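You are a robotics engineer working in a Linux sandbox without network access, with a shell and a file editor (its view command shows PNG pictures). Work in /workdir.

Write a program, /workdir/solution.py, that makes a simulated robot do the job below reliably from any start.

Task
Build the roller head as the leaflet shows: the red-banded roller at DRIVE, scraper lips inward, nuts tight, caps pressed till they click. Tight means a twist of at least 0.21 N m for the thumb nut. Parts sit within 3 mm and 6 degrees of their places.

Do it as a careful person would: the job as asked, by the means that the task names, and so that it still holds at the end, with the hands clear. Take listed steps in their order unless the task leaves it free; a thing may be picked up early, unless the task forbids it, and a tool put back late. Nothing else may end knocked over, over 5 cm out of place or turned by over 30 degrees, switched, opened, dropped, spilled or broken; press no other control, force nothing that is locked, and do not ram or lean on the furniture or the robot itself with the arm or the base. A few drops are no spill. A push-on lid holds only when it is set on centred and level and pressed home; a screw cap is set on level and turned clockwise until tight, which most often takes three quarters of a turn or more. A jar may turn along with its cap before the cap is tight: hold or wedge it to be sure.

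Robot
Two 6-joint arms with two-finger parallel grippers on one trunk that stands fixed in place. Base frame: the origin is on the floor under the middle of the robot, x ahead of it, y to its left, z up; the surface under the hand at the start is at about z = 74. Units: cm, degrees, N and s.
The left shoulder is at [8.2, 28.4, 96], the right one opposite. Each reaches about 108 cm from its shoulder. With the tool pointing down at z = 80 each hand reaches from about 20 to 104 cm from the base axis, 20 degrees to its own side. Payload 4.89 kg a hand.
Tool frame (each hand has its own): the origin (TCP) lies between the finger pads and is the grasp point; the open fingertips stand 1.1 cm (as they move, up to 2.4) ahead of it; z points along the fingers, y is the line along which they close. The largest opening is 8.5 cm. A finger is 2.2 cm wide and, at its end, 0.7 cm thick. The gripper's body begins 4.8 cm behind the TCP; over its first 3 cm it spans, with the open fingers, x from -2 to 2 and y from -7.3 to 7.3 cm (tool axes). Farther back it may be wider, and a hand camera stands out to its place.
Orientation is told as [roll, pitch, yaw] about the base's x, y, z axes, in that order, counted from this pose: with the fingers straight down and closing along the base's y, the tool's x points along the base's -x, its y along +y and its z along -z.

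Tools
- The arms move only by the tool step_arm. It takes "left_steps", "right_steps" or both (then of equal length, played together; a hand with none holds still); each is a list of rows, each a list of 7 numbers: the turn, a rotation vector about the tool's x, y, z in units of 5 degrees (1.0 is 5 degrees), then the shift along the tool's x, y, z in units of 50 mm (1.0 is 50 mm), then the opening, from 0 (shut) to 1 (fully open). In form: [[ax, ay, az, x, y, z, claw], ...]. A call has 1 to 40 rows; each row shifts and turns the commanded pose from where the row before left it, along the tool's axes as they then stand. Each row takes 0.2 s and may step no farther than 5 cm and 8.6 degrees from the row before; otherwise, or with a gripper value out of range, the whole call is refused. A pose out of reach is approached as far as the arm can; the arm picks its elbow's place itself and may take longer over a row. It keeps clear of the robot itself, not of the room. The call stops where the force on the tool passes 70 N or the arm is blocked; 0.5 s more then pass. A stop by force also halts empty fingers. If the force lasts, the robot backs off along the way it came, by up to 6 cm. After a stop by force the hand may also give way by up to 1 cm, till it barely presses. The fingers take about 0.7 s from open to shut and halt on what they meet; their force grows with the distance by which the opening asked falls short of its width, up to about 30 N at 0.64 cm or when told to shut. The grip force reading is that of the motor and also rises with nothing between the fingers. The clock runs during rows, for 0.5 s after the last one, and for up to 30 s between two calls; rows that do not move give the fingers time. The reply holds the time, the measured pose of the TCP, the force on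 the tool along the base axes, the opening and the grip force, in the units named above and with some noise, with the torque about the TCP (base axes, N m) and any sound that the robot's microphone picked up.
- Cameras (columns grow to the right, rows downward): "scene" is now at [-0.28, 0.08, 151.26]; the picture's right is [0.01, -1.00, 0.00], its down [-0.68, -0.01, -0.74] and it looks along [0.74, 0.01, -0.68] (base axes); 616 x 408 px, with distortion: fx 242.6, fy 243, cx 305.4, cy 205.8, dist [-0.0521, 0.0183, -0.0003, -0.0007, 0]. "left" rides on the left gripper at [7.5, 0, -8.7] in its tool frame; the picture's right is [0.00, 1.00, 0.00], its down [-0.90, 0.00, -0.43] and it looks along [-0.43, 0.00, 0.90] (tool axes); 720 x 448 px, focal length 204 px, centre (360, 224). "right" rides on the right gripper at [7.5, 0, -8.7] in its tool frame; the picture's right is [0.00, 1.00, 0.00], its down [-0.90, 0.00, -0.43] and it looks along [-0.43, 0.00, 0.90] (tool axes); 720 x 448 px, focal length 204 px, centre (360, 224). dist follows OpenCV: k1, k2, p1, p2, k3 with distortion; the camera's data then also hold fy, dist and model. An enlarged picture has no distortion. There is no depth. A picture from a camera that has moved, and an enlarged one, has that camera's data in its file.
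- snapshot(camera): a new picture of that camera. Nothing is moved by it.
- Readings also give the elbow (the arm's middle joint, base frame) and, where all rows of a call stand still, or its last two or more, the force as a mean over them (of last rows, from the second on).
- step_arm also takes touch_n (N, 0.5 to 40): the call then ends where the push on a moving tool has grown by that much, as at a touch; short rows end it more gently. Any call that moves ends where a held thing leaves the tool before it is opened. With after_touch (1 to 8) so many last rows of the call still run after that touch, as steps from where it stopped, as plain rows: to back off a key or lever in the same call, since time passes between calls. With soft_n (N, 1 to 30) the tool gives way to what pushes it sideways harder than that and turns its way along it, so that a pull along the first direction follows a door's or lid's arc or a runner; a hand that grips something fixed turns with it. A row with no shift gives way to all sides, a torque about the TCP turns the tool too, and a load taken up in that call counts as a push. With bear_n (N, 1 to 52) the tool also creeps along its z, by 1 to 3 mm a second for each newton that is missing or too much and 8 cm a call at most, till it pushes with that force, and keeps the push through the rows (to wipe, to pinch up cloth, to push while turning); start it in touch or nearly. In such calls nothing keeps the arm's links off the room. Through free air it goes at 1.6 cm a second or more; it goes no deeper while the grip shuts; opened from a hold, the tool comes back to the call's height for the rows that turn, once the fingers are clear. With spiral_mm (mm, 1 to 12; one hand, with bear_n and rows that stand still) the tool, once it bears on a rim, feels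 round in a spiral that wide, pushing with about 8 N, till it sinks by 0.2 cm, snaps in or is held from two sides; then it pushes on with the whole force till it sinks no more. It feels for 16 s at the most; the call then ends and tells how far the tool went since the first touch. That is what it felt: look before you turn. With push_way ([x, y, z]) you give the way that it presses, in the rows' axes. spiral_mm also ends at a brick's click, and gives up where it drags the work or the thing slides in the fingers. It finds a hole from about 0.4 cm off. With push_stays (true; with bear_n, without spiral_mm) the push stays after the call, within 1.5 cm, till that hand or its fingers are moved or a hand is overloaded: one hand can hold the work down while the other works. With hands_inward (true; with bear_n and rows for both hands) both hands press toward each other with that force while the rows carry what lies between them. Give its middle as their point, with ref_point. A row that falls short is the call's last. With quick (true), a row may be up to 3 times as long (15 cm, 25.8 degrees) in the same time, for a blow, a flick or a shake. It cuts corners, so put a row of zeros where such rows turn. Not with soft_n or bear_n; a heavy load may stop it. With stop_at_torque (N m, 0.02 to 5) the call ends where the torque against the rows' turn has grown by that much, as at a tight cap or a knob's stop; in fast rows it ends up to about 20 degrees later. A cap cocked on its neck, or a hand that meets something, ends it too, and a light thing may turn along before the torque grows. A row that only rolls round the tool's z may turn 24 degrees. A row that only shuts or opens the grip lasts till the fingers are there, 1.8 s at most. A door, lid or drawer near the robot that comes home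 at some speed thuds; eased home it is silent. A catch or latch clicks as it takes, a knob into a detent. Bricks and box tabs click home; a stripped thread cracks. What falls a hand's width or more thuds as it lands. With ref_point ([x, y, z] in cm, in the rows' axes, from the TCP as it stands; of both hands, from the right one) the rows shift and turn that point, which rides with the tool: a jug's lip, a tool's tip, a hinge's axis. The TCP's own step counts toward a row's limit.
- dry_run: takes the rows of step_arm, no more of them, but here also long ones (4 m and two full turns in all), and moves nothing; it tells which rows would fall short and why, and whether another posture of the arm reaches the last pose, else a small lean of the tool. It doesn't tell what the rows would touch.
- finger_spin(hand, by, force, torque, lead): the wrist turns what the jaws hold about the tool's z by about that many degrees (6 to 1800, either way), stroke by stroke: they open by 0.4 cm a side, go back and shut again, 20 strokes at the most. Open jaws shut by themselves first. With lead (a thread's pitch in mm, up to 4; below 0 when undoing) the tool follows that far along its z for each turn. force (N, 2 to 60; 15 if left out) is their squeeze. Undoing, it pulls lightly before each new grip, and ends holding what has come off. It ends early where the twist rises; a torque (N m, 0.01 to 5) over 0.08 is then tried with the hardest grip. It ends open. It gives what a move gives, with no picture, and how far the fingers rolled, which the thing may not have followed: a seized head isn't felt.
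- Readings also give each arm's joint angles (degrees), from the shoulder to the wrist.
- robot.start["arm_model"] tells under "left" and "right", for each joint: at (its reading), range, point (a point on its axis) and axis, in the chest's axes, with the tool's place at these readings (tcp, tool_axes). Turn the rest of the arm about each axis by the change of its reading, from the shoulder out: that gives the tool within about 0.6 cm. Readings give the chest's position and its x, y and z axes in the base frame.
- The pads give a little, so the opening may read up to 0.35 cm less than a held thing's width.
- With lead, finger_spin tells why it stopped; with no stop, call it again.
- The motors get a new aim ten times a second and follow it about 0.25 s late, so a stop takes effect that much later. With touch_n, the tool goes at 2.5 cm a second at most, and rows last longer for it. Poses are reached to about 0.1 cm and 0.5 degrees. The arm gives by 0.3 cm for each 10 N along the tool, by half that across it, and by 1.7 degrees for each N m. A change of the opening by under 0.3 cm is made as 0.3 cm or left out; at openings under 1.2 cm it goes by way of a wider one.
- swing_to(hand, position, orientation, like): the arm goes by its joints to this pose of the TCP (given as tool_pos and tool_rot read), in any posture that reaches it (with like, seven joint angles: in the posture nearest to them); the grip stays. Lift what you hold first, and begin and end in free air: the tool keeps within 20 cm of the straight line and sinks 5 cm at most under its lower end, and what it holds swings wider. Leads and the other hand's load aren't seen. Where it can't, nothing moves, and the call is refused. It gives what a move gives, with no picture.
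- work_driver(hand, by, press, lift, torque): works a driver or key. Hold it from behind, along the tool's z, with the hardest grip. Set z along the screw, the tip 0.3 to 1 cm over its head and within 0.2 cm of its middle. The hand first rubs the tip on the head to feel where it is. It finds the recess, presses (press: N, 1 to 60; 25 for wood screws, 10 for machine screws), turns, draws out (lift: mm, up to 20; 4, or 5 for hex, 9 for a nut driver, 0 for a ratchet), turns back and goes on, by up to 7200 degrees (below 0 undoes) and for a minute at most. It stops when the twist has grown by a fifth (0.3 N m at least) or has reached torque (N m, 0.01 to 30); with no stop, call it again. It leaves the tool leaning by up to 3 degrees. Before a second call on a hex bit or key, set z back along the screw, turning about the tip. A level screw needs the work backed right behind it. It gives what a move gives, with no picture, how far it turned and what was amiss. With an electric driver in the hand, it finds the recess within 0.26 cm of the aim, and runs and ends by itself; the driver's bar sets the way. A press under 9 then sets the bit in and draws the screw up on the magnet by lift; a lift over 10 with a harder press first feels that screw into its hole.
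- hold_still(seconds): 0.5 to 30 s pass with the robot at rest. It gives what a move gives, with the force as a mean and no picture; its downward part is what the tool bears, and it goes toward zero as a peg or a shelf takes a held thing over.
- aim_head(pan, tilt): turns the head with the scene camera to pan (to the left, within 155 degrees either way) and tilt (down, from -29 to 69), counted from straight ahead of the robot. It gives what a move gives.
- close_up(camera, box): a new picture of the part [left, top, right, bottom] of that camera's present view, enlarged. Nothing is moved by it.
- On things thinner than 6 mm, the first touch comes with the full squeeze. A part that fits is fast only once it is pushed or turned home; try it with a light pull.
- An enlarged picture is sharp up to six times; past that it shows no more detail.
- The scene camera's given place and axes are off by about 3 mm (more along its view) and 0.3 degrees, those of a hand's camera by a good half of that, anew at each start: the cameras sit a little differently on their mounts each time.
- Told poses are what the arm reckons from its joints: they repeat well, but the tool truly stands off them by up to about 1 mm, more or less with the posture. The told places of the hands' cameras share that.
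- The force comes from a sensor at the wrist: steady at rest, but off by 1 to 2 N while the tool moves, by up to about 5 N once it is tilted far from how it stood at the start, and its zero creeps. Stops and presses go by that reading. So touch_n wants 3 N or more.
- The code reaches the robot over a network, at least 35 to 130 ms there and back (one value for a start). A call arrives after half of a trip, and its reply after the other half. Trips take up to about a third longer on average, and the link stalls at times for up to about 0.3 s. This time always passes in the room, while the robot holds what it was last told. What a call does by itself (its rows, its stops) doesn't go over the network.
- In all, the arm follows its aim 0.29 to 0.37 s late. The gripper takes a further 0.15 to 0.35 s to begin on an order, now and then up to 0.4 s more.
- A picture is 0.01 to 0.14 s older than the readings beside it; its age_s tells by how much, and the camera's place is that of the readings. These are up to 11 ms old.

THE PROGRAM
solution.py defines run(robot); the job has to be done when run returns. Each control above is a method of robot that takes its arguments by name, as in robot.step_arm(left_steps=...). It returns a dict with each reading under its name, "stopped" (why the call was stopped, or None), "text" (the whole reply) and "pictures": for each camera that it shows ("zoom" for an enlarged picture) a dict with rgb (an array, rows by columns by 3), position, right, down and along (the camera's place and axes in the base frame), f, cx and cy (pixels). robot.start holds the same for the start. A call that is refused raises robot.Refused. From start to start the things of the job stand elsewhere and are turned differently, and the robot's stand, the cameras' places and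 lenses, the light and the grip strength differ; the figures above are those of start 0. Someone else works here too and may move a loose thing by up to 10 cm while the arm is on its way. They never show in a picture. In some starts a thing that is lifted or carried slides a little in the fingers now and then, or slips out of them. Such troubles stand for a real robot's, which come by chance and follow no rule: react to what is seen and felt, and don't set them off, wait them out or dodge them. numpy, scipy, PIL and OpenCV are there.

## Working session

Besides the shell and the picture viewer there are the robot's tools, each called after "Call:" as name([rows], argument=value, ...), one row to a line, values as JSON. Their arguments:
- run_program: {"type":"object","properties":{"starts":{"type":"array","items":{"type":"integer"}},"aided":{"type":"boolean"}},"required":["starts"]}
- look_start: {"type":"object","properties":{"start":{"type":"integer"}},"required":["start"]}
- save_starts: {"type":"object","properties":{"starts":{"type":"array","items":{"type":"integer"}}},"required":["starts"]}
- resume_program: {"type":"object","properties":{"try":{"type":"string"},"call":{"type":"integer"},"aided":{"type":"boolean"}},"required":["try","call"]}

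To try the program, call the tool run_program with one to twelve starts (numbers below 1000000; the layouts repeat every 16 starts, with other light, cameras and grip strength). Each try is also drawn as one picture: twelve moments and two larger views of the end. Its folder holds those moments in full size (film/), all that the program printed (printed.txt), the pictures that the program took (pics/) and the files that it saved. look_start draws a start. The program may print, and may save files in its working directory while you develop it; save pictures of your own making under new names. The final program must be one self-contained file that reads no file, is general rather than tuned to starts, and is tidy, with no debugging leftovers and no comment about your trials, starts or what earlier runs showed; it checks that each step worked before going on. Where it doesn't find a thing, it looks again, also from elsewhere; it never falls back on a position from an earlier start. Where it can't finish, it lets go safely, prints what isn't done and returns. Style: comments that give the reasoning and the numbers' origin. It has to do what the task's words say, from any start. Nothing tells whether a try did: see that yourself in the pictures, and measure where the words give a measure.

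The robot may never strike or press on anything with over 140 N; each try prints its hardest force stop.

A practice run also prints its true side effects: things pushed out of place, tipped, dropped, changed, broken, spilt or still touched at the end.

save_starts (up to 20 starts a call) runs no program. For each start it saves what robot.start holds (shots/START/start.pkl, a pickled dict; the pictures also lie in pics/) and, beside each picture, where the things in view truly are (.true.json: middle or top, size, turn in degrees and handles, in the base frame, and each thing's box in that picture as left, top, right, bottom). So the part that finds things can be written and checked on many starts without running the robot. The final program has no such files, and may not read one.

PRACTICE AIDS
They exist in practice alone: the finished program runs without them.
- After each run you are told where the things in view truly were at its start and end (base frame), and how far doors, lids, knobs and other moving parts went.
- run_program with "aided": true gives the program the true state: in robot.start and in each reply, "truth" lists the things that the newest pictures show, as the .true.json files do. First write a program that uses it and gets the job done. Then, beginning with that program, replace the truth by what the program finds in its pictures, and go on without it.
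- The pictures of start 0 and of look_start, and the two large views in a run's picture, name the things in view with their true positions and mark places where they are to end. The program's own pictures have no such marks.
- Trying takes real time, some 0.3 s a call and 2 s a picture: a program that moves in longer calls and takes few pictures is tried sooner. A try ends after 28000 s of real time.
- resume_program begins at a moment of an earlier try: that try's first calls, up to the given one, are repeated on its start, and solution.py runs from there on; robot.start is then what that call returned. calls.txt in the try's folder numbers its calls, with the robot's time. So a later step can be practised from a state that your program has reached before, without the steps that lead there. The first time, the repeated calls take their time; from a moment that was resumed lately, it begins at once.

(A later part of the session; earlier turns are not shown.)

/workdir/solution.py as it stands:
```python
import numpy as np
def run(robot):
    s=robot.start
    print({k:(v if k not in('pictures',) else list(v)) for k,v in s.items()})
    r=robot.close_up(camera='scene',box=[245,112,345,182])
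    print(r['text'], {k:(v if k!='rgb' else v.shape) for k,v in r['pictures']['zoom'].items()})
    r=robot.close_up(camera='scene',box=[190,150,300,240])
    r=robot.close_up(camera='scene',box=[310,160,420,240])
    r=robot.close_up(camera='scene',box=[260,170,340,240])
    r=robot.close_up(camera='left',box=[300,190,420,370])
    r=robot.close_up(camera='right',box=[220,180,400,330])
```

View /workdir/dev/lay.png

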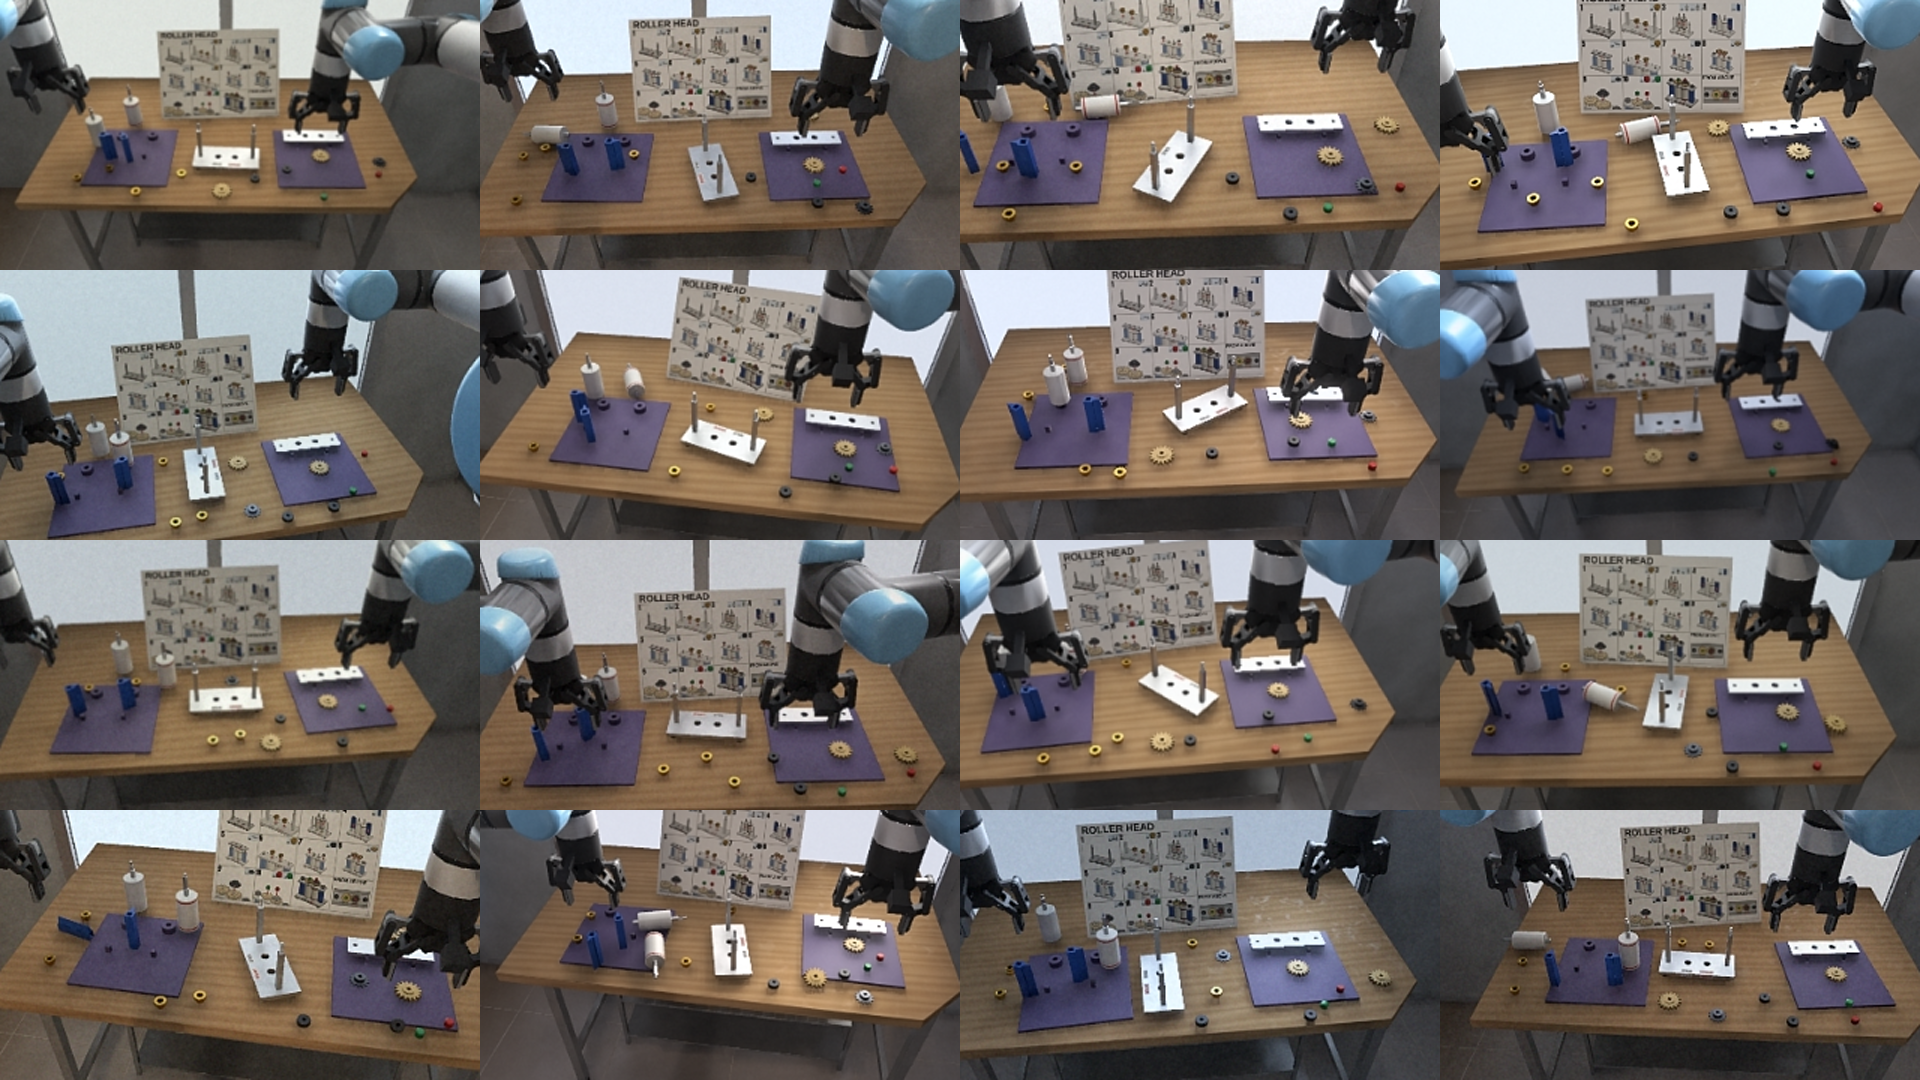

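```bash
cd /workdir; cat > dev/xlib.py <<'E'
import numpy as np, time, os, sys, pickle
from scipy.spatial.transform import Rotation as Rot
R0=np.diag([-1.,1,-1])
def rpy2R(r): return Rot.from_euler('xyz',r,degrees=True).as_matrix()@R0
def R2rpy(R): return Rot.from_matrix(R@R0).as_euler('xyz',degrees=True)
def Rz(a): return Rot.from_euler('z',a,degrees=True).as_matrix()
def Ry(a): return Rot.from_euler('y',a,degrees=True).as_matrix()
def Rx(a): return Rot.from_euler('x',a,degrees=True).as_matrix()
def down(yaw,tilt=0): return Rz(yaw)@Ry(tilt)@R0
class X:
    def __init__(s,robot):
        s.r=robot; s.last=robot.start
        s.claw={h:min(1,s.last[h+'_opening']/8.5) for h in('left','right')}
    def pose(s,h): return np.array(s.last[h+'_tool_pos']),rpy2R(s.last[h+'_tool_rot'])
    def rows(s,h,wps,step=4.5,ang=8,claw=None):
        p,R=s.pose(h); out=[]
        if claw is not None: s.claw[h]=claw
        for q,Q in wps:
            q=np.array(q,float); Q=R if Q is None else Q
            rv=Rot.from_matrix(R.T@Q).as_rotvec()
            n=int(max(1,np.ceil(np.linalg.norm(q-p)/step),np.ceil(np.degrees(np.linalg.norm(rv))/ang)))
            d=(q-p)/n; dR=Rot.from_rotvec(rv/n).as_matrix()
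            for i in range(n):
                out.append([*(np.degrees(rv/n)/5),*(R.T@d/5),s.claw[h]]); R=R@dR
            p=q
        return [[float(x) for x in r] for r in out]
    def go(s,h,*wps,step=4.5,ang=8,claw=None,**kw):
        rows=s.rows(h,wps,step,ang,claw)
        for i in range(0,len(rows),40):
            t=time.time()
            s.last=s.r.step_arm(**{h+'_steps':rows[i:i+40]},**kw)
            if s.last['stopped']: break
        l=s.last
        print(f"go {h} n={len(rows)} t={l['t']} real={time.time()-t:.2f} want={np.round(wps[-1][0],2)} got={l[h+'_tool_pos']} rot={l[h+'_tool_rot']} F={l[h+'_contact_force']} T={l[h+'_ft_torque']} op={l[h+'_opening']} gf={l[h+'_grip_force']} pics={list(l.get('pictures',{}))} stop={l['stopped']}")
        return l
    def cam(s,h):
        p,R=s.pose(h)
        a=np.radians(25.54)
        C=R@np.array([[0,1,0],[-np.cos(a),0,-np.sin(a)],[-np.sin(a),0,np.cos(a)]]).T
        return p+R@[7.5,0,-8.7],C
    def zoom(s,h,pt,z=6):
        c,C=s.cam(h); v=C.T@(np.array(pt)-c); u=360+204*v[0]/v[2]; w=224+204*v[1]/v[2]
        W,H=360/z,224/z
        u=np.clip(u,W,720-W); w=np.clip(w,H,448-H)
        t=time.time()
        r=s.r.close_up(camera=h,box=[float(u-W),float(w-H),float(u+W),float(w+H)])
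        p=r['pictures']['zoom']; print('zoom',round(time.time()-t,2),[u-W,w-H,u+W,w+H],p['f'],p['cx'],p['cy'],p['rgb'].shape)
        return p
    def look(s,h,pt,R,dist,z=6,safe=97):
        a=np.radians(25.54)
        p=np.array(pt)-R@(np.array([7.5,0,-8.7])+dist*np.array([-np.sin(a),0,np.cos(a)]))
        p0,_=s.pose(h)
        s.go(h,([p0[0],p0[1],max(safe,p0[2])],None),([p[0],p[1],max(safe,p[2])],R),(p,R))
        return s.zoom(h,pt,z)
E
cat dev/xlib.py > solution.py; cat >> solution.py <<'E'
def run(robot):
    print(os.getcwd(),sys.version,os.cpu_count(),os.path.exists('/workdir/dev'),__file__)
    x=X(robot)
    l=x.go('right',([70,-20,100],down(0)))
    print(l['text']); print([k for k in l])
    x.look('right',[85.2,-25.8,76],down(0,25.5),21,5)
    x.look('right',[85.2,-25.8,76],down(0,-25),21,5)
    x.look('right',[83.8,-44.3,75],down(0,25.5),21)
    x.look('right',[83.8,-44.3,75],down(0,-25),21)
    x.look('right',[68.8,-24.3,75],down(0,-25),21)
    x.look('right',[75.5,-5,75],down(0,25.5),21)
    x.look('right',[75.5,-5,75],down(0,-25),21)
    x.look('right',[93.7,-24.5,76.8],down(0,25.5),22,3)
    x.look('right',[93.7,-24.5,76.8],down(0,-25),22,3)
    x.look('right',[83.6,3.6,76],down(0,25.5),33,4)
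    x.look('right',[83.6,3.6,81],down(0,-30),30,3)
    x.zoom('right',[83.3,-4,86],6)
    x.look('right',[105,3.6,90],down(0,-55),35,2,safe=100)
    x.go('right',([65,-30,105],down(0)))
    x.look('left',[69.4,28.9,75],down(0,25.5),21)
    x.look('left',[69.4,28.9,75],down(0,-35),21)
    x.look('left',[84,37,84.4],down(0,25.5),24,5)
    x.look('left',[84,37,80],down(0,-35),25,4)
    x.look('left',[101.7,35.9,83],down(30,-40),26,2.5,safe=100)
    x.zoom('left',[101.7,35.9,87],6)
    x.zoom('left',[101.7,35.9,76],6)
    x.zoom('left',[90.1,44.8,87],6)
E
```

```text
(no output)
```

Call:
run_program(starts=[0])

```text
start 0: the program ran to its end; ended at 52 s after 40 calls; force stops 0; side effects: none; picture: runs/003_start0/film.png
truly, at the start (base frame, cm): roller head frame middle [83.6, 3.6, 81.3], turned -92.0 degrees; bronze bush middle [74.9, 47.8, 74.9], turned -94.0 degrees; bronze bush middle [76.9, 16.8, 74.9], turned -173.0 degrees; bronze bush middle [78.1, 38.8, 75.7], turned 80.0 degrees; bronze bush middle [69.4, 28.9, 74.9], turned -98.0 degrees; idle roller middle [90.1, 44.8, 82.3], turned 27.0 degrees; roller scraper middle [84.2, 39.6, 79.6], turned -90.0 degrees; nylon gear middle [70.9, 4.6, 74.7], turned 125.0 degrees; drive roller middle [101.7, 35.9, 82.2], turned 124.0 degrees; roller scraper middle [83.8, 34.2, 79.6], turned 28.0 degrees; nylon gear middle [85.2, -25.8, 75.5], turned -80.0 degrees; bearing plate middle [93.7, -24.5, 76.3], turned -90.0 degrees; chain sprocket middle [83.8, -44.3, 74.7], turned 35.0 degrees; thumb nut middle [78.7, -14.6, 75.6], turned -32.0 degrees; green shaft cap middle [68.8, -24.3, 74.7], turned 66.0 degrees; thumb nut middle [75.5, -5.0, 74.8], turned 2.0 degrees
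truly, at the end (base frame, cm): roller head frame middle [83.6, 3.6, 81.3], turned -92.0 degrees; bronze bush middle [74.9, 47.8, 74.9], turned -94.0 degrees; bronze bush middle [76.9, 16.8, 74.9], turned -173.0 degrees; bronze bush middle [78.1, 38.8, 75.7], turned 80.0 degrees; bronze bush middle [69.4, 28.9, 74.9], turned -98.0 degrees; idle roller middle [90.1, 44.8, 82.3], turned 27.0 degrees; roller scraper middle [84.2, 39.6, 79.6], turned -90.0 degrees; nylon gear middle [70.9, 4.6, 74.7], turned 125.0 degrees; drive roller middle [101.7, 35.9, 82.2], turned 124.0 degrees; roller scraper middle [83.8, 34.2, 79.6], turned 28.0 degrees; nylon gear middle [85.2, -25.8, 75.5], turned -80.0 degrees; bearing plate middle [93.7, -24.5, 76.3], turned -90.0 degrees; chain sprocket middle [83.8, -44.3, 74.7], turned 35.0 degrees; thumb nut middle [78.7, -14.6, 75.6], turned -32.0 degrees; green shaft cap middle [68.8, -24.3, 74.7], turned 66.0 degrees; thumb nut middle [75.5, -5.0, 74.8], turned 2.0 degrees
np.float64(539.5296226132668), np.float64(336.0624018703801)] 408.1 361.0 223.8 (448, 720, 3)
go right n=9 t=36.4 real=0.73 want=[ 65 -30 105] got=[65.06, -29.97, 105.0] rot=[0.1, -0.5, 0.1] F=[-0.2, 0.3, -0.3] T=[-0.05, -0.03, 0.0] op=8.52 gf=0.0 pics=[] stop=None
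go left n=9 t=39.0 real=1.14 want=[72.41 28.9  84.92] got=[72.39, 28.89, 84.91] rot=[0.2, 25.4, 0.1] F=[-0.3, 0.8, 2.3] T=[-0.1, -0.16, 0.02] op=8.52 gf=0.1 pics=[] stop=None
zoom 0.56 [np.float64(299.8006585071723), np.float64(186.6863644347115), np.float64(419.8006585071723), np.float64(261.3530311013782)] 1223.7 361.2 223.7 (448, 720, 3)
go left n=15 t=42.8 real=1.14 want=[62.25 28.9  82.5 ] got=[62.24, 28.92, 82.5] rot=[-0.4, -35.0, 0.3] F=[0.3, -1.3, -0.6] T=[0.14, -0.03, 0.14] op=8.52 gf=0.1 pics=[] stop=None
zoom 0.83 [np.float64(300.1366628882394), np.float64(186.73656759403792), np.float64(420.1366628882394), np.float64(261.4032342607046)] 1223.7 359.4 223.7 (448, 720, 3)
go left n=13 t=46.3 real=0.96 want=[87.01 37.   97.32] got=[84.8, 36.29, 97.27] rot=[0.1, 20.2, 0.0] F=[0.3, 0.6, 1.6] T=[-0.1, -0.03, 0.02] op=8.52 gf=0.1 pics=[] stop=None
zoom 0.48 [np.float64(293.8948796901059), np.float64(187.9459229192812), np.float64(437.8948796901059), np.float64(277.54592291928117)] 1020.2 330.5 180.5 (448, 720, 3)
go left n=10 t=49.2 real=0.88 want=[73.37 37.   89.47] got=[73.35, 36.98, 89.5] rot=[0.4, -35.0, 0.0] F=[0.9, -1.6, 0.2] T=[0.17, 0.12, 0.17] op=8.52 gf=0.0 pics=[] stop=None
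zoom 0.71 [np.float64(269.3726068479832), np.float64(167.85725926175695), np.float64(449.3726068479832), np.float64(279.85725926175695)] 816.2 362.4 224.4 (448, 720, 3)
go left n=10 t=52.0 real=0.76 want=[91.02 29.74 91.92] got=[90.98, 29.63, 91.94] rot=[-0.4, -39.8, 30.1] F=[0.6, -1.2, -0.1] T=[0.11, 0.04, 0.14] op=8.52 gf=0.2 pics=[] stop=None
zoom 0.51 [np.float64(217.18613685318365), np.float64(134.9737787034007), np.float64(505.18613685318365), np.float64(314.17377870340067)] 510.1 357.0 222.5 (448, 720, 3)
zoom 0.43 [np.float64(301.0880132919065), np.float64(217.634335156841), np.float64(421.0880132919065), np.float64(292.30100182350765)] 1223.7 353.4 38.4 (448, 720, 3)
zoom 0.39 [np.float64(301.3306966703125), np.float64(142.4628701147089), np.float64(421.3306966703125), np.float64(217.12953678137558)] 1224.3 352.2 489.2 (448, 720, 3)
zoom 0.46 [np.float64(444.12955987065027), np.float64(201.73590170930947), np.float64(564.1295598706503), np.float64(276.40256837597616)] 1223.7 -504.2 133.7 (448, 720, 3)
```

```bash
cd /workdir; grep -v '^zoom' runs/003_start0/printed.txt | cut -c1-260 | head -40; ls runs/003_start0/pics/*.png | wc -l; cat > dev/mont.py <<'E'
import sys,cv2,numpy as np
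out=sys.argv[1]; cols=int(sys.argv[2]); sc=float(sys.argv[3]); fs=sys.argv[4:]
ims=[]
for f in fs:
    im=cv2.imread(f); c=np.zeros((448,720,3),np.uint8)
    if im.shape[0]>448 or im.shape[1]>720:
        k=min(448/im.shape[0],720/im.shape[1]); im=cv2.resize(im,None,fx=k,fy=k,interpolation=cv2.INTER_AREA)
    c[:im.shape[0],:im.shape[1]]=im[:448,:720]
    c=cv2.resize(c,None,fx=sc,fy=sc,interpolation=cv2.INTER_AREA)
    cv2.putText(c,f.split('/')[-1][:-4],(3,14),0,0.5,(0,255,255),1); ims.append(c)
while len(ims)%cols: ims.append(np.zeros_like(ims[0]))
cv2.imwrite(out,np.vstack([np.hstack(ims[i:i+cols]) for i in range(0,len(ims),cols)]))
E
ls runs/003_start0/pics/*zoom.png; f=(runs/003_start0/pics/*zoom.png); python3 dev/mont.py dev/a.png 3 0.9 ${f[@]:0:12}; python3 dev/mont.py dev/b.png 3 0.9 ${f[@]:12:9}
```

```text
/workdir/runs/003_start0 3.13.15 (main, Aug  5 2026, 12:25:43) [GCC 15.3.0] 2 True solution.py
go right n=2 t=1.1 real=0.46 want=[ 70 -20 100] got=[69.95, -20.0, 100.08] rot=[0.0, 0.1, 0.0] F=[0.1, 0.6, 0.4] T=[-0.1, 0.02, 0.01] op=8.52 gf=0.1 pics=[] stop=None
t: 1.1
left_tool_pos: [61.56, 37.28, 109.16]
left_tool_rot: [0.0, 0.0, 0.0]
left_contact_force: [0.4, -0.3, 0.4]
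left_ft_torque: [0.03, 0.07, -0.01]
left_opening: 8.52
left_grip_force: 0.0
left_joint angles: [-9.0, 7.1, 0.0, 90.0, 97.1, 90.0, -9.0]
left_elbow: [11.31, 42.11, 138.2]
right_tool_pos: [69.95, -20.0, 100.08]
right_tool_rot: [0.0, 0.1, 0.0]
right_contact_force: [0.1, 0.6, 0.4]
right_ft_torque: [-0.1, 0.02, 0.01]
right_opening: 8.52
right_grip_force: 0.1
right_joint angles: [7.5, 25.7, 0.0, 79.1, 104.7, 89.9, 7.5]
right_elbow: [24.19, -38.9, 134.3]
right joints allow a turn about the tool's z of: [160.0, -180.0]
chest position: [-0.03, -0.0, 96.02]
chest axes: [[1.0, 0.0, 0.0001], [0.0, 1.0, 0.0], [-0.0001, 0.0, 1.0]]
head pan, tilt: [0.6, 42.5]
['stopped', 'text', 't', 'left_tool_pos', 'left_tool_rot', 'left_contact_force', 'left_ft_torque', 'left_opening', 'left_grip_force', 'left_joint angles', 'left_elbow', 'right_tool_pos', 'right_tool_rot', 'right_contact_force', 'right_ft_torque', 'right_openin
go right n=9 t=3.2 real=0.76 want=[ 88.21 -25.8   85.92] got=[83.62, -24.41, 97.66] rot=[0.1, 18.9, 0.1] F=[1.2, 0.3, 1.6] T=[-0.04, 0.12, 0.03] op=8.52 gf=0.1 pics=[] stop=None
go right n=10 t=6.1 real=0.82 want=[ 79.46 -25.8   84.63] got=[79.47, -25.83, 84.68] rot=[0.1, -24.9, 0.1] F=[-1.8, -0.4, -0.8] T=[0.05, -0.28, 0.01] op=8.52 gf=0.1 pics=[] stop=None
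go right n=13 t=8.9 real=0.83 want=[ 86.81 -44.3   84.92] got=[85.77, -41.99, 96.88] rot=[-0.1, 18.8, 0.0] F=[1.4, 0.4, 0.9] T=[-0.05, 0.17, 0.03] op=8.52 gf=0.1 pics=[] stop=None
go right n=10 t=11.8 real=0.91 want=[ 78.06 -44.3   83.63] got=[77.95, -44.22, 83.76] rot=[0.2, -24.7, -0.2] F=[-1.9, -0.4, -1.0] T=[0.01, -0.29, 0.03] op=8.52 gf=0.1 pics=[] stop=None
go right n=12 t=15.0 real=0.94 want=[ 63.06 -24.3   83.63] got=[63.18, -24.21, 83.48] rot=[0.0, -25.2, -0.2] F=[-2.5, -0.2, -1.4] T=[0.01, -0.41, 0.03] op=8.52 gf=0.1 pics=[] stop=None
go right n=14 t=18.2 real=0.99 want=[78.51 -5.   84.92] got=[77.12, -6.53, 96.95] rot=[-0.4, 21.1, -0.3] F=[1.5, -0.1, 1.4] T=[0.01, 0.13, 0.0] op=8.52 gf=0.0 pics=[] stop=None
go right n=10 t=21.1 real=0.82 want=[69.76 -5.   83.63] got=[69.78, -5.0, 83.7] rot=[0.1, -24.9, 0.2] F=[-1.9, 0.4, -0.9] T=[-0.05, -0.29, 0.0] op=8.52 gf=0.0 pics=[] stop=None
go right n=14 t=24.0 real=0.95 want=[ 96.71 -24.5   87.72] got=[87.49, -18.0, 96.86] rot=[0.0, 8.3, -0.1] F=[0.0, 0.0, 1.0] T=[-0.01, 0.0, 0.01] op=8.52 gf=0.0 pics=[] stop=None
go right n=9 t=26.7 real=0.72 want=[ 87.19 -24.5   86.07] got=[87.11, -24.46, 86.09] rot=[0.0, -24.9, 0.1] F=[-2.1, 0.3, -1.6] T=[-0.05, -0.35, 0.01] op=8.52 gf=0.1 pics=[] stop=None
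go right n=11 t=29.1 real=0.65 want=[86.6   3.6  97.92] got=[86.75, -8.82, 97.49] rot=[0.3, 2.9, -0.1] F=[-0.3, 0.0, 0.5] T=[-0.01, -0.03, 0.01] op=8.52 gf=0.0 pics=[] stop=None
go right n=7 t=31.6 real=0.74 want=[69.71  3.6  94.19] got=[69.72, 3.47, 94.29] rot=[0.1, -29.8, 0.0] F=[-2.7, -0.2, -1.1] T=[0.01, -0.42, 0.01] op=8.52 gf=0.0 pics=[] stop=None
go right n=7 t=33.8 real=0.64 want=[81.9   3.6  96.91] got=[81.8, 3.64, 96.87] rot=[-0.1, -55.1, 0.2] F=[-4.7, -0.9, -2.0] T=[0.06, -0.62, 0.08] op=8.52 gf=0.0 pics=[] stop=None
go right n=9 t=36.4 real=0.73 want=[ 65 -30 105] got=[65.06, -29.97, 105.0] rot=[0.1, -0.5, 0.1] F=[-0.2, 0.3, -0.3] T=[-0.05, -0.03, 0.0] op=8.52 gf=0.0 pics=[] stop=None
go left n=9 t=39.0 real=1.14 want=[72.41 28.9  84.92] got=[72.39, 28.89, 84.91] rot=[0.2, 25.4, 0.1] F=[-0.3, 0.8, 2.3] T=[-0.1, -0.16, 0.02] op=8.52 gf=0.1 pics=[] stop=None
go left n=15 t=42.8 real=1.14 want=[62.25 28.9  82.5 ] got=[62.24, 28.92, 82.5] rot=[-0.4, -35.0, 0.3] F=[0.3, -1.3, -0.6] T=[0.14, -0.03, 0.14] op=8.52 gf=0.1 pics=[] stop=None
go left n=13 t=46.3 real=0.96 want=[87.01 37.   97.32] got=[84.8, 36.29, 97.27] rot=[0.1, 20.2, 0.0] F=[0.3, 0.6, 1.6] T=[-0.1, -0.03, 0.02] op=8.52 gf=0.1 pics=[] stop=None
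24
runs/003_start0/pics/003_zoom.png
runs/003_start0/pics/006_zoom.png
runs/003_start0/pics/008_zoom.png
runs/003_start0/pics/011_zoom.png
runs/003_start0/pics/013_zoom.png
runs/003_start0/pics/016_zoom.png
runs/003_start0/pics/018_zoom.png
runs/003_start0/pics/021_zoom.png
runs/003_start0/pics/023_zoom.png
runs/003_start0/pics/026_zoom.png
runs/003_start0/pics/028_zoom.png
runs/003_start0/pics/029_zoom.png
runs/003_start0/pics/031_zoom.png
runs/003_start0/pics/035_zoom.png
runs/003_start0/pics/038_zoom.png
runs/003_start0/pics/040_zoom.png
runs/003_start0/pics/043_zoom.png
runs/003_start0/pics/045_zoom.png
runs/003_start0/pics/046_zoom.png
runs/003_start0/pics/047_zoom.png
runs/003_start0/pics/048_zoom.png
```

View /workdir/dev/a.png

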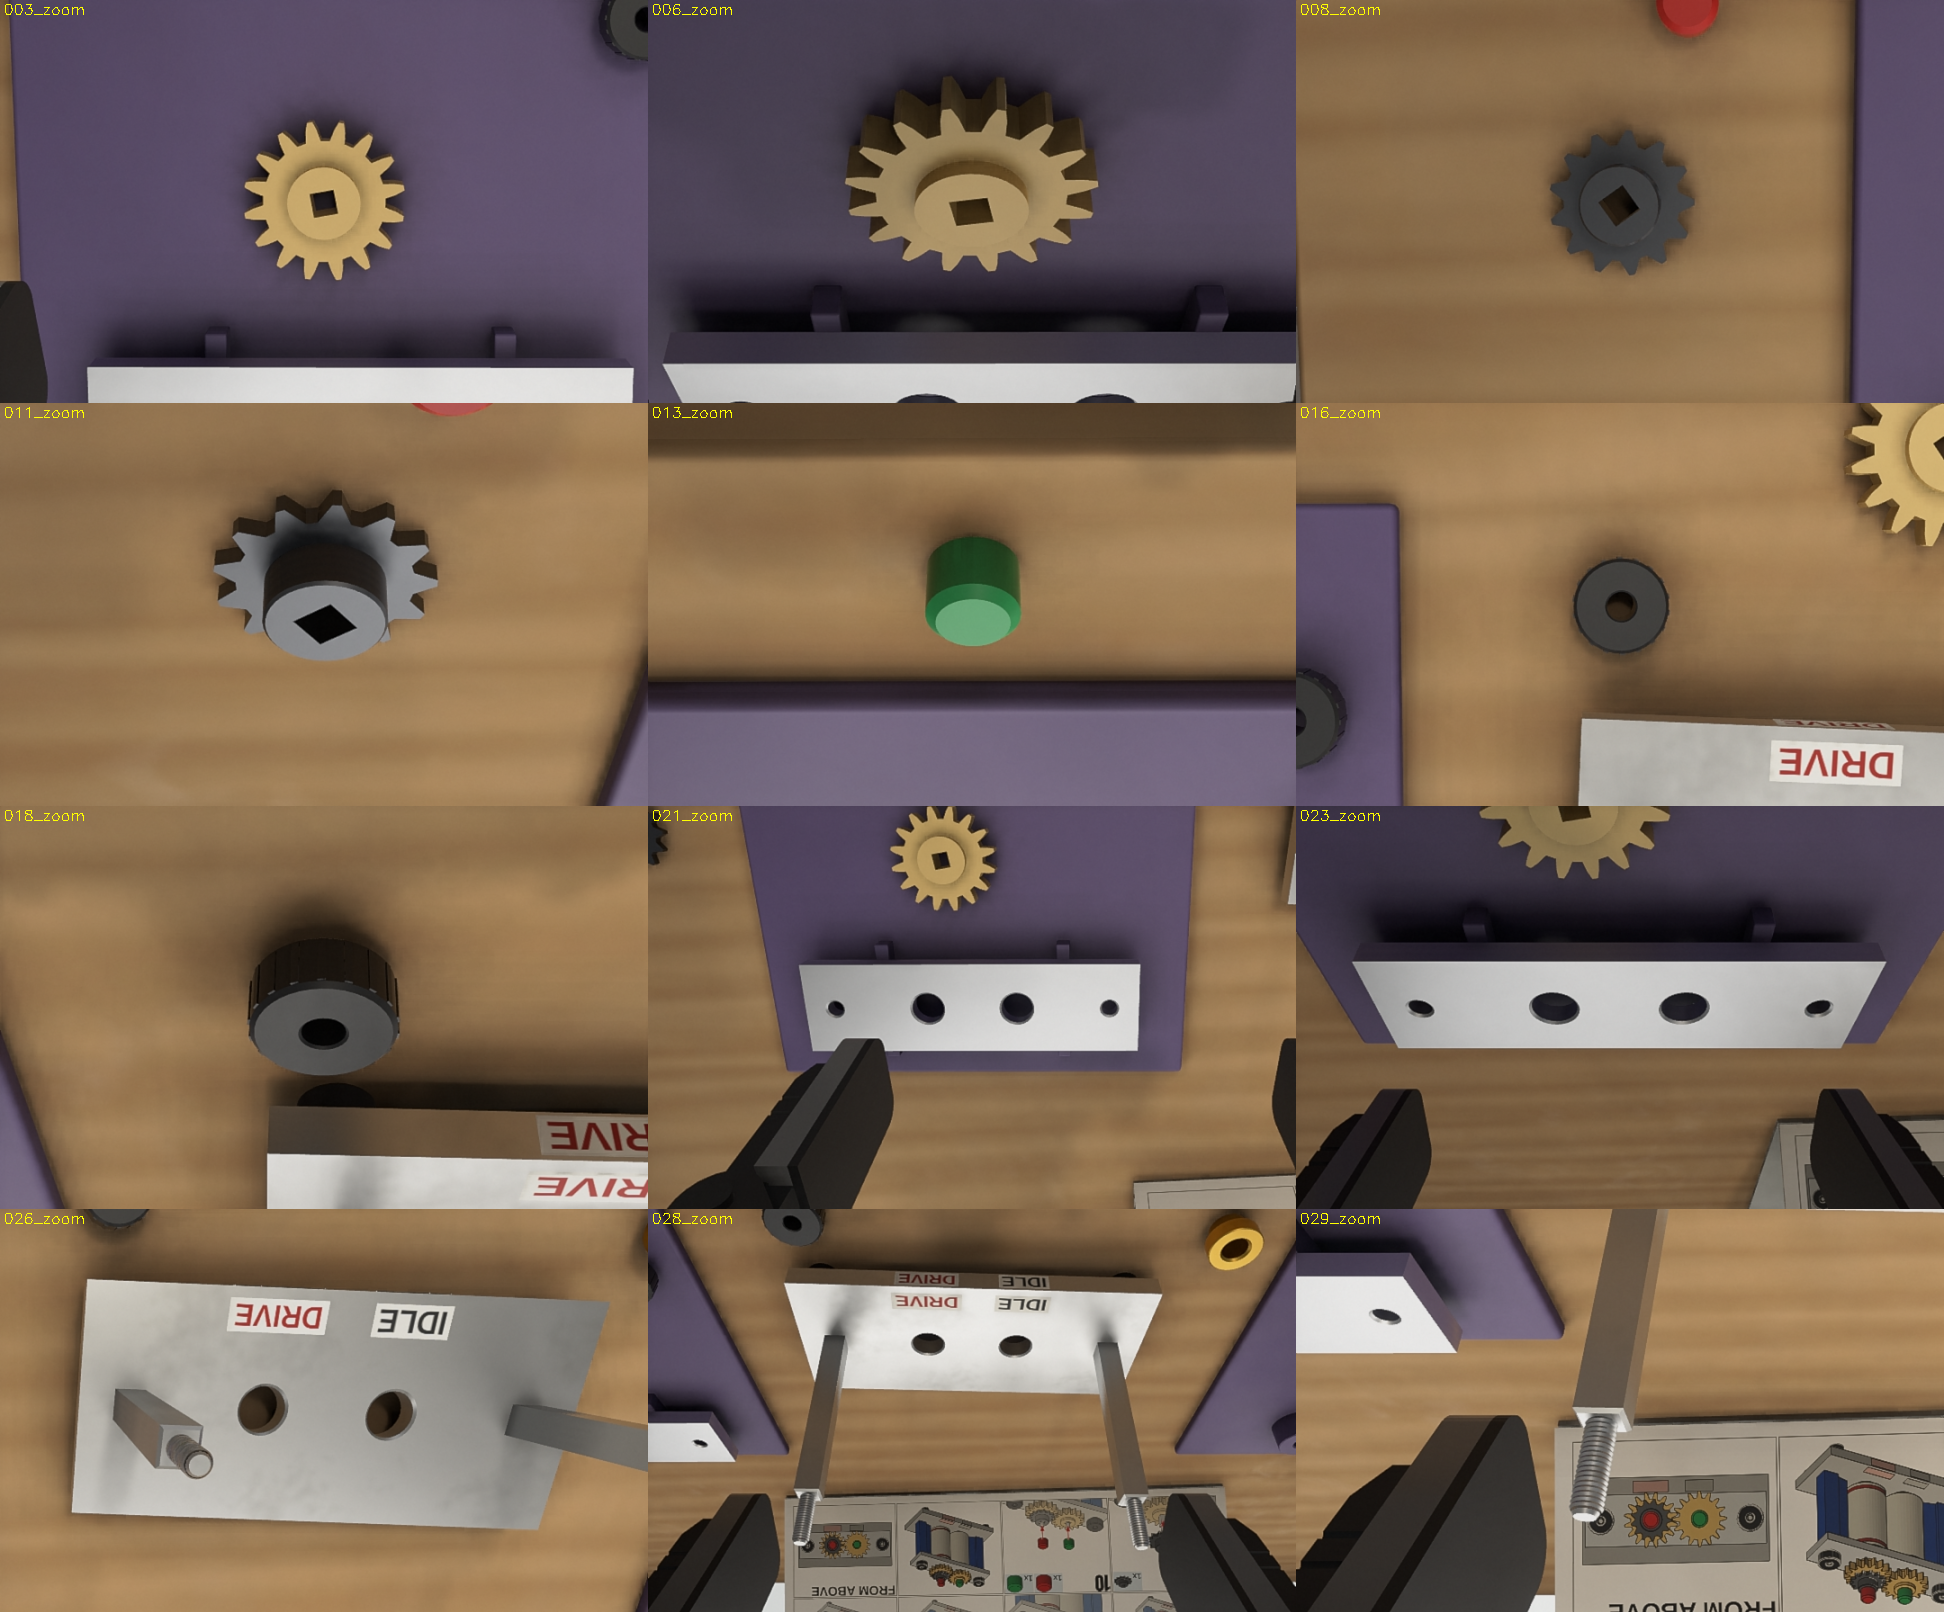

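View /workdir/dev/b.png

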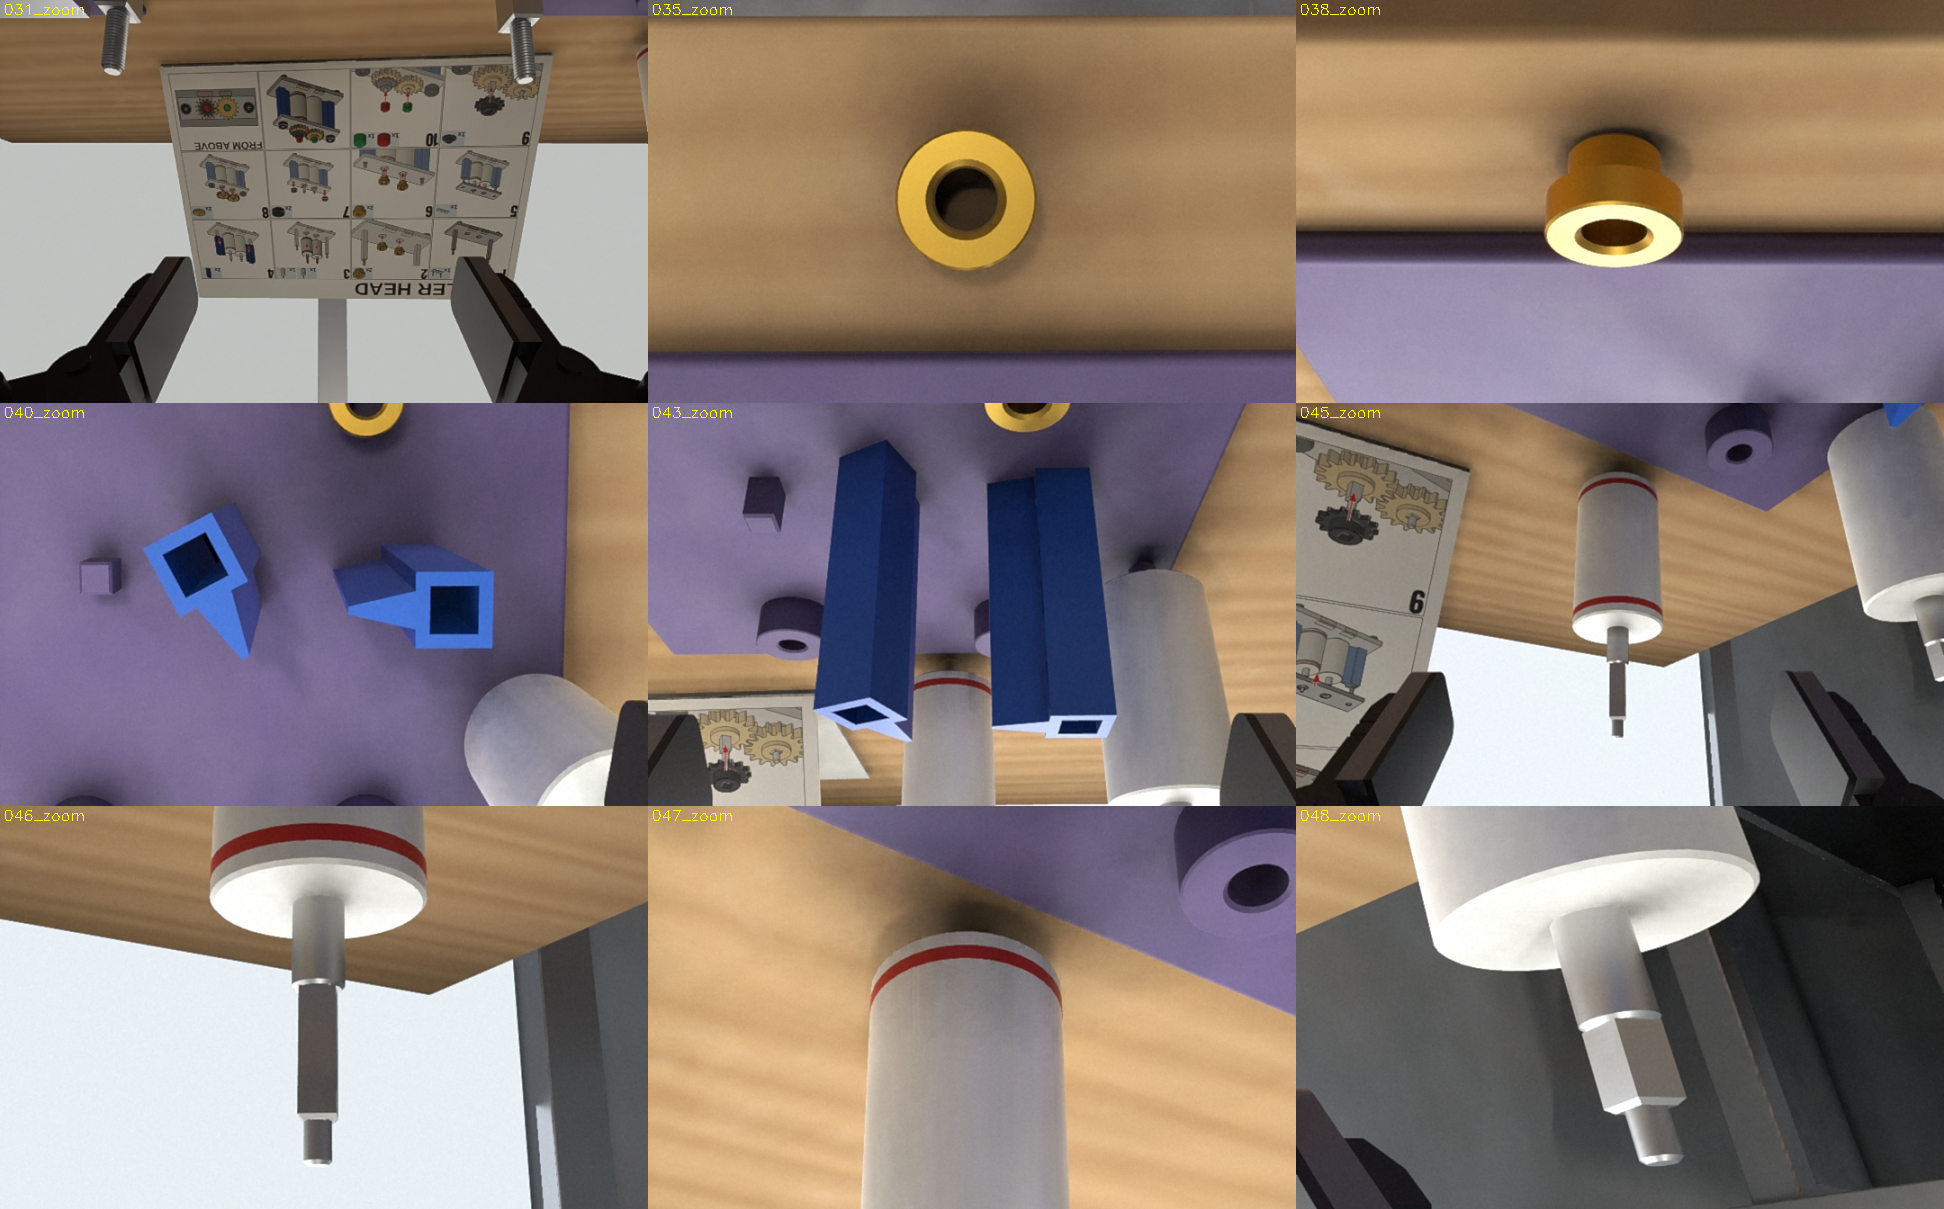

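```bash
cd /workdir; cat >> dev/xlib.py <<'E'
    def grip(s,h,w,n=1):
        s.claw[h]=float(np.clip(w/8.5,0,1))
        l=s.last=s.r.step_arm(**{h+'_steps':[[0,0,0,0,0,0,s.claw[h]]]*n})
        print(f"grip {h} {w} t={l['t']} got={l[h+'_tool_pos']} F={l[h+'_contact_force']} T={l[h+'_ft_torque']} op={l[h+'_opening']} gf={l[h+'_grip_force']} stop={l['stopped']}")
        return l
    def still(s,h,t=0.5):
        l=s.last=s.r.hold_still(seconds=t)
        print(f"still {h} t={l['t']} got={l[h+'_tool_pos']} rot={l[h+'_tool_rot']} F={l[h+'_contact_force']} T={l[h+'_ft_torque']} op={l[h+'_opening']} gf={l[h+'_grip_force']}")
        return l
    def szoom(s,pt,z=6):
        p=s.r.start['pictures']['scene']; v=np.array([p['right'],p['down'],p['along']])@(np.array(pt)-p['position'])
        u=p['cx']+p['f']*v[0]/v[2]; w=p['cy']+p['f']*v[1]/v[2]; W,H=308/z,204/z
        return s.r.close_up(camera='scene',box=[float(u-W),float(w-H),float(u+W),float(w+H)])
def truth(r,name): return [t for t in r['truth'] if name in t['name']]
E
sed -i "s/; print('zoom',.*$//" dev/xlib.py
cat dev/xlib.py > solution.py; cat >> solution.py <<'E'
def run(robot):
    x=X(robot); h='left'
    f=truth(robot.start,'frame')[0]; print(f)
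    c=np.array(f['centre']); a=f['yaw']; d=np.array([np.cos(np.radians(a)),np.sin(np.radians(a)),0])
    p=c-7.8*d; p[2]=0
    R=down(a)
    x.go('right',([55,-45,105],down(0)))
    x.go(h,(p+[0,0,97],R),claw=0.4); x.still(h)
    x.szoom(p+[0,0,103],4)
    x.go(h,(p+[0,0,85.5],R),step=2); x.still(h)
    x.grip(h,0); x.still(h)
    x.szoom(p+[0,0,88],5)
    for i in range(1,4):
        x.go(h,(p+[0,0,85.5+0.2*i],R),step=0.5); x.still(h)
    for i in range(1,5):
        x.go(h,(p+[-2*i,0,86.1],R),step=0.5); x.still(h)
    for i in range(1,5):
        x.go(h,(p+[-8,0,86.1],down(a+10*i)),ang=2); x.still(h)
    print(truth(x.szoom(p+[0,0,80],4),'frame'))
    x.go(h,(p+[-8,0,85.5],None),step=0.5)
    x.grip(h,4); x.go(h,(p+[-8,0,100],down(90)),step=3)
    x.szoom(p+[-8,0,106],4)
    x.grip(h,0);x.szoom(p+[-8,0,103],6)
    x.go(h,(p+[-8,0,100],down(0)),step=3)
    x.szoom(p+[-8,0,103],6); x.grip(h,3.6);x.szoom(p+[-8,0,103],6); x.grip(h,8.5);x.szoom(p+[-8,0,103],6)
    for w in (6,4,2.6,1,0.3):
        x.grip(h,w); robot.snapshot(camera=h)
    print(robot.dry_run(left_steps=[[0,0,0,-8,0,0,1]]))
E
```

```text
(no output)
```

Call:
run_program(starts=[13], aided=true)

```text
start 13: the program ran to its end; ended at 63 s after 55 calls; force stops 0; side effects: none; picture: runs/004_start13/film.png
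truly, at the start (base frame, cm): roller head frame middle [86.9, 9.6, 81.3], turned 12.0 degrees; bronze bush middle [95.4, 51.0, 75.7], turned 38.0 degrees; bronze bush middle [80.7, 20.3, 74.9], turned -9.0 degrees; bronze bush middle [84.7, 51.0, 75.7], turned 7.0 degrees; idle roller middle [94.7, 30.4, 77.3], turned 17.0 degrees; roller scraper middle [76.6, 42.7, 79.6], turned 178.0 degrees; nylon gear middle [80.0, -12.5, 75.3], turned 30.0 degrees; drive roller middle [79.8, 28.1, 77.3], turned 106.0 degrees; roller scraper middle [85.6, 38.6, 79.6], turned 24.0 degrees; nylon gear middle [94.1, -23.1, 75.5], turned 76.0 degrees; bearing plate middle [102.0, -22.3, 76.3], turned -91.0 degrees; chain sprocket middle [76.1, -24.3, 74.7], turned -83.0 degrees; thumb nut middle [76.6, -2.4, 74.8], turned -108.0 degrees; green shaft cap middle [85.6, -25.8, 75.5], turned 166.0 degrees; thumb nut middle [82.0, -19.7, 75.6], turned 19.0 degrees; red shaft cap middle [90.2, -29.6, 75.5], turned 118.0 degrees
truly, at the end (base frame, cm): roller head frame middle [78.8, 9.4, 81.3], turned 12.0 degrees; bronze bush middle [95.4, 51.0, 75.7], turned 38.0 degrees; bronze bush middle [80.7, 20.3, 74.9], turned -9.0 degrees; bronze bush middle [84.7, 51.0, 75.7], turned 7.0 degrees; bronze bush middle [105.1, 11.4, 74.9], turned -174.0 degrees; idle roller middle [94.7, 30.4, 77.3], turned 17.0 degrees; roller scraper middle [76.6, 42.7, 79.6], turned 178.0 degrees; nylon gear middle [80.0, -12.5, 75.3], turned 30.0 degrees; drive roller middle [79.8, 28.1, 77.3], turned 106.0 degrees; roller scraper middle [85.6, 38.6, 79.6], turned 24.0 degrees; nylon gear middle [94.1, -23.1, 75.5], turned 76.0 degrees; bearing plate middle [102.0, -22.3, 76.3], turned -91.0 degrees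; chain sprocket middle [76.1, -24.3, 74.7], turned -83.0 degrees; thumb nut middle [76.6, -2.4, 74.8], turned -108.0 degrees; green shaft cap middle [85.6, -25.8, 75.5], turned 166.0 degrees; thumb nut middle [82.0, -19.7, 75.6], turned 19.0 degrees
ort: row 1 (row 1: joint 3 at its end (1 is at the shoulder); short by 24.5 cm and 0.0 degrees; no clear posture reaches the last pose from here)', 'left hand would fall short': 'row 1 (row 1: joint 3 at its end (1 is at the shoulder); short by 24.5 cm and 0.0 degrees; no clear posture reaches the last pose from here)', 'truth': [{'name': 'roller head frame', 'centre': [78.8, 9.4, 81.3], 'size': [20.0, 9.0, 14.6], 'yaw': 12.0, 'tilt': 0, 'foot_top_z': [74.0, 88.6]}, {'name': 'bronze bush', 'centre': [95.4, 51.0, 75.7], 'size': [2.6, 2.6, 1.8], 'yaw': 38.0, 'tilt': 0, 'foot_top_z': [74.8, 76.6]}, {'name': 'bronze bush', 'centre': [80.7, 20.3, 74.9], 'size': [2.6, 2.6, 1.8], 'yaw': -9.0, 'tilt': 0, 'foot_top_z': [74.0, 75.8]}, {'name': 'bronze bush', 'centre': [84.7, 51.0, 75.7], 'size': [2.6, 2.6, 1.8], 'yaw': 7.0, 'tilt': 0, 'foot_top_z': [74.8, 76.6]}, {'name': 'bronze bush', 'centre': [105.1, 11.4, 74.9], 'size': [2.6, 2.6, 1.8], 'yaw': -174.0, 'tilt': 0, 'foot_top_z': [74.0, 75.8]}, {'name': 'idle roller', 'centre': [94.7, 30.4, 77.3], 'size': [5.0, 5.0, 15.0], 'yaw': 17.0, 'tilt': 90, 'foot_top_z': [73.8, 80.7]}, {'name': 'roller scraper', 'centre': [76.6, 42.7, 79.6], 'size': [3.8, 2.0, 9.6], 'yaw': 178.0, 'tilt': 0, 'foot_top_z': [74.8, 84.4]}, {'name': 'nylon gear', 'centre': [80.0, -12.5, 75.3], 'size': [5.8, 5.8, 1.4], 'yaw': 30.0, 'tilt': 13, 'foot_top_z': [73.8, 76.9]}, {'name': 'drive roller', 'centre': [79.8, 28.1, 77.3], 'size': [5.0, 5.0, 16.4], 'yaw': 106.0, 'tilt': 90, 'foot_top_z': [73.8, 80.7]}, {'name': 'roller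 scraper', 'centre': [85.6, 38.6, 79.6], 'size': [3.8, 2.0, 9.6], 'yaw': 24.0, 'tilt': 0, 'foot_top_z': [74.8, 84.4]}, {'name': 'nylon gear', 'centre': [94.1, -23.1, 75.5], 'size': [5.8, 5.8, 1.4], 'yaw': 76.0, 'tilt': 0, 'foot_top_z': [74.8, 76.2]}, {'name': 'bearing plate', 'centre': [102.0, -22.3, 76.3], 'size': [19.4, 5.4, 1.0], 'yaw': -91.0, 'tilt': 0, 'foot_top_z': [75.8, 76.8]}, {'name': 'chain sprocket', 'centre': [76.1, -24.3, 74.7], 'size': [4.3, 4.3, 1.4], 'yaw': -83.0, 'tilt': 0, 'foot_top_z': [74.0, 75.4]}, {'name': 'thumb nut', 'centre': [76.6, -2.4, 74.8], 'size': [2.8, 2.7, 1.6], 'yaw': -108.0, 'tilt': 0, 'foot_top_z': [74.0, 75.6]}, {'name': 'green shaft cap', 'centre': [85.6, -25.8, 75.5], 'size': [1.8, 1.8, 1.4], 'yaw': 166.0, 'tilt': 0, 'foot_top_z': [74.8, 76.2]}, {'name': 'thumb nut', 'centre': [82.0, -19.7, 75.6], 'size': [2.8, 2.7, 1.6], 'yaw': 19.0, 'tilt': 0, 'foot_top_z': [74.8, 76.4]}], 'pictures': {}}
```

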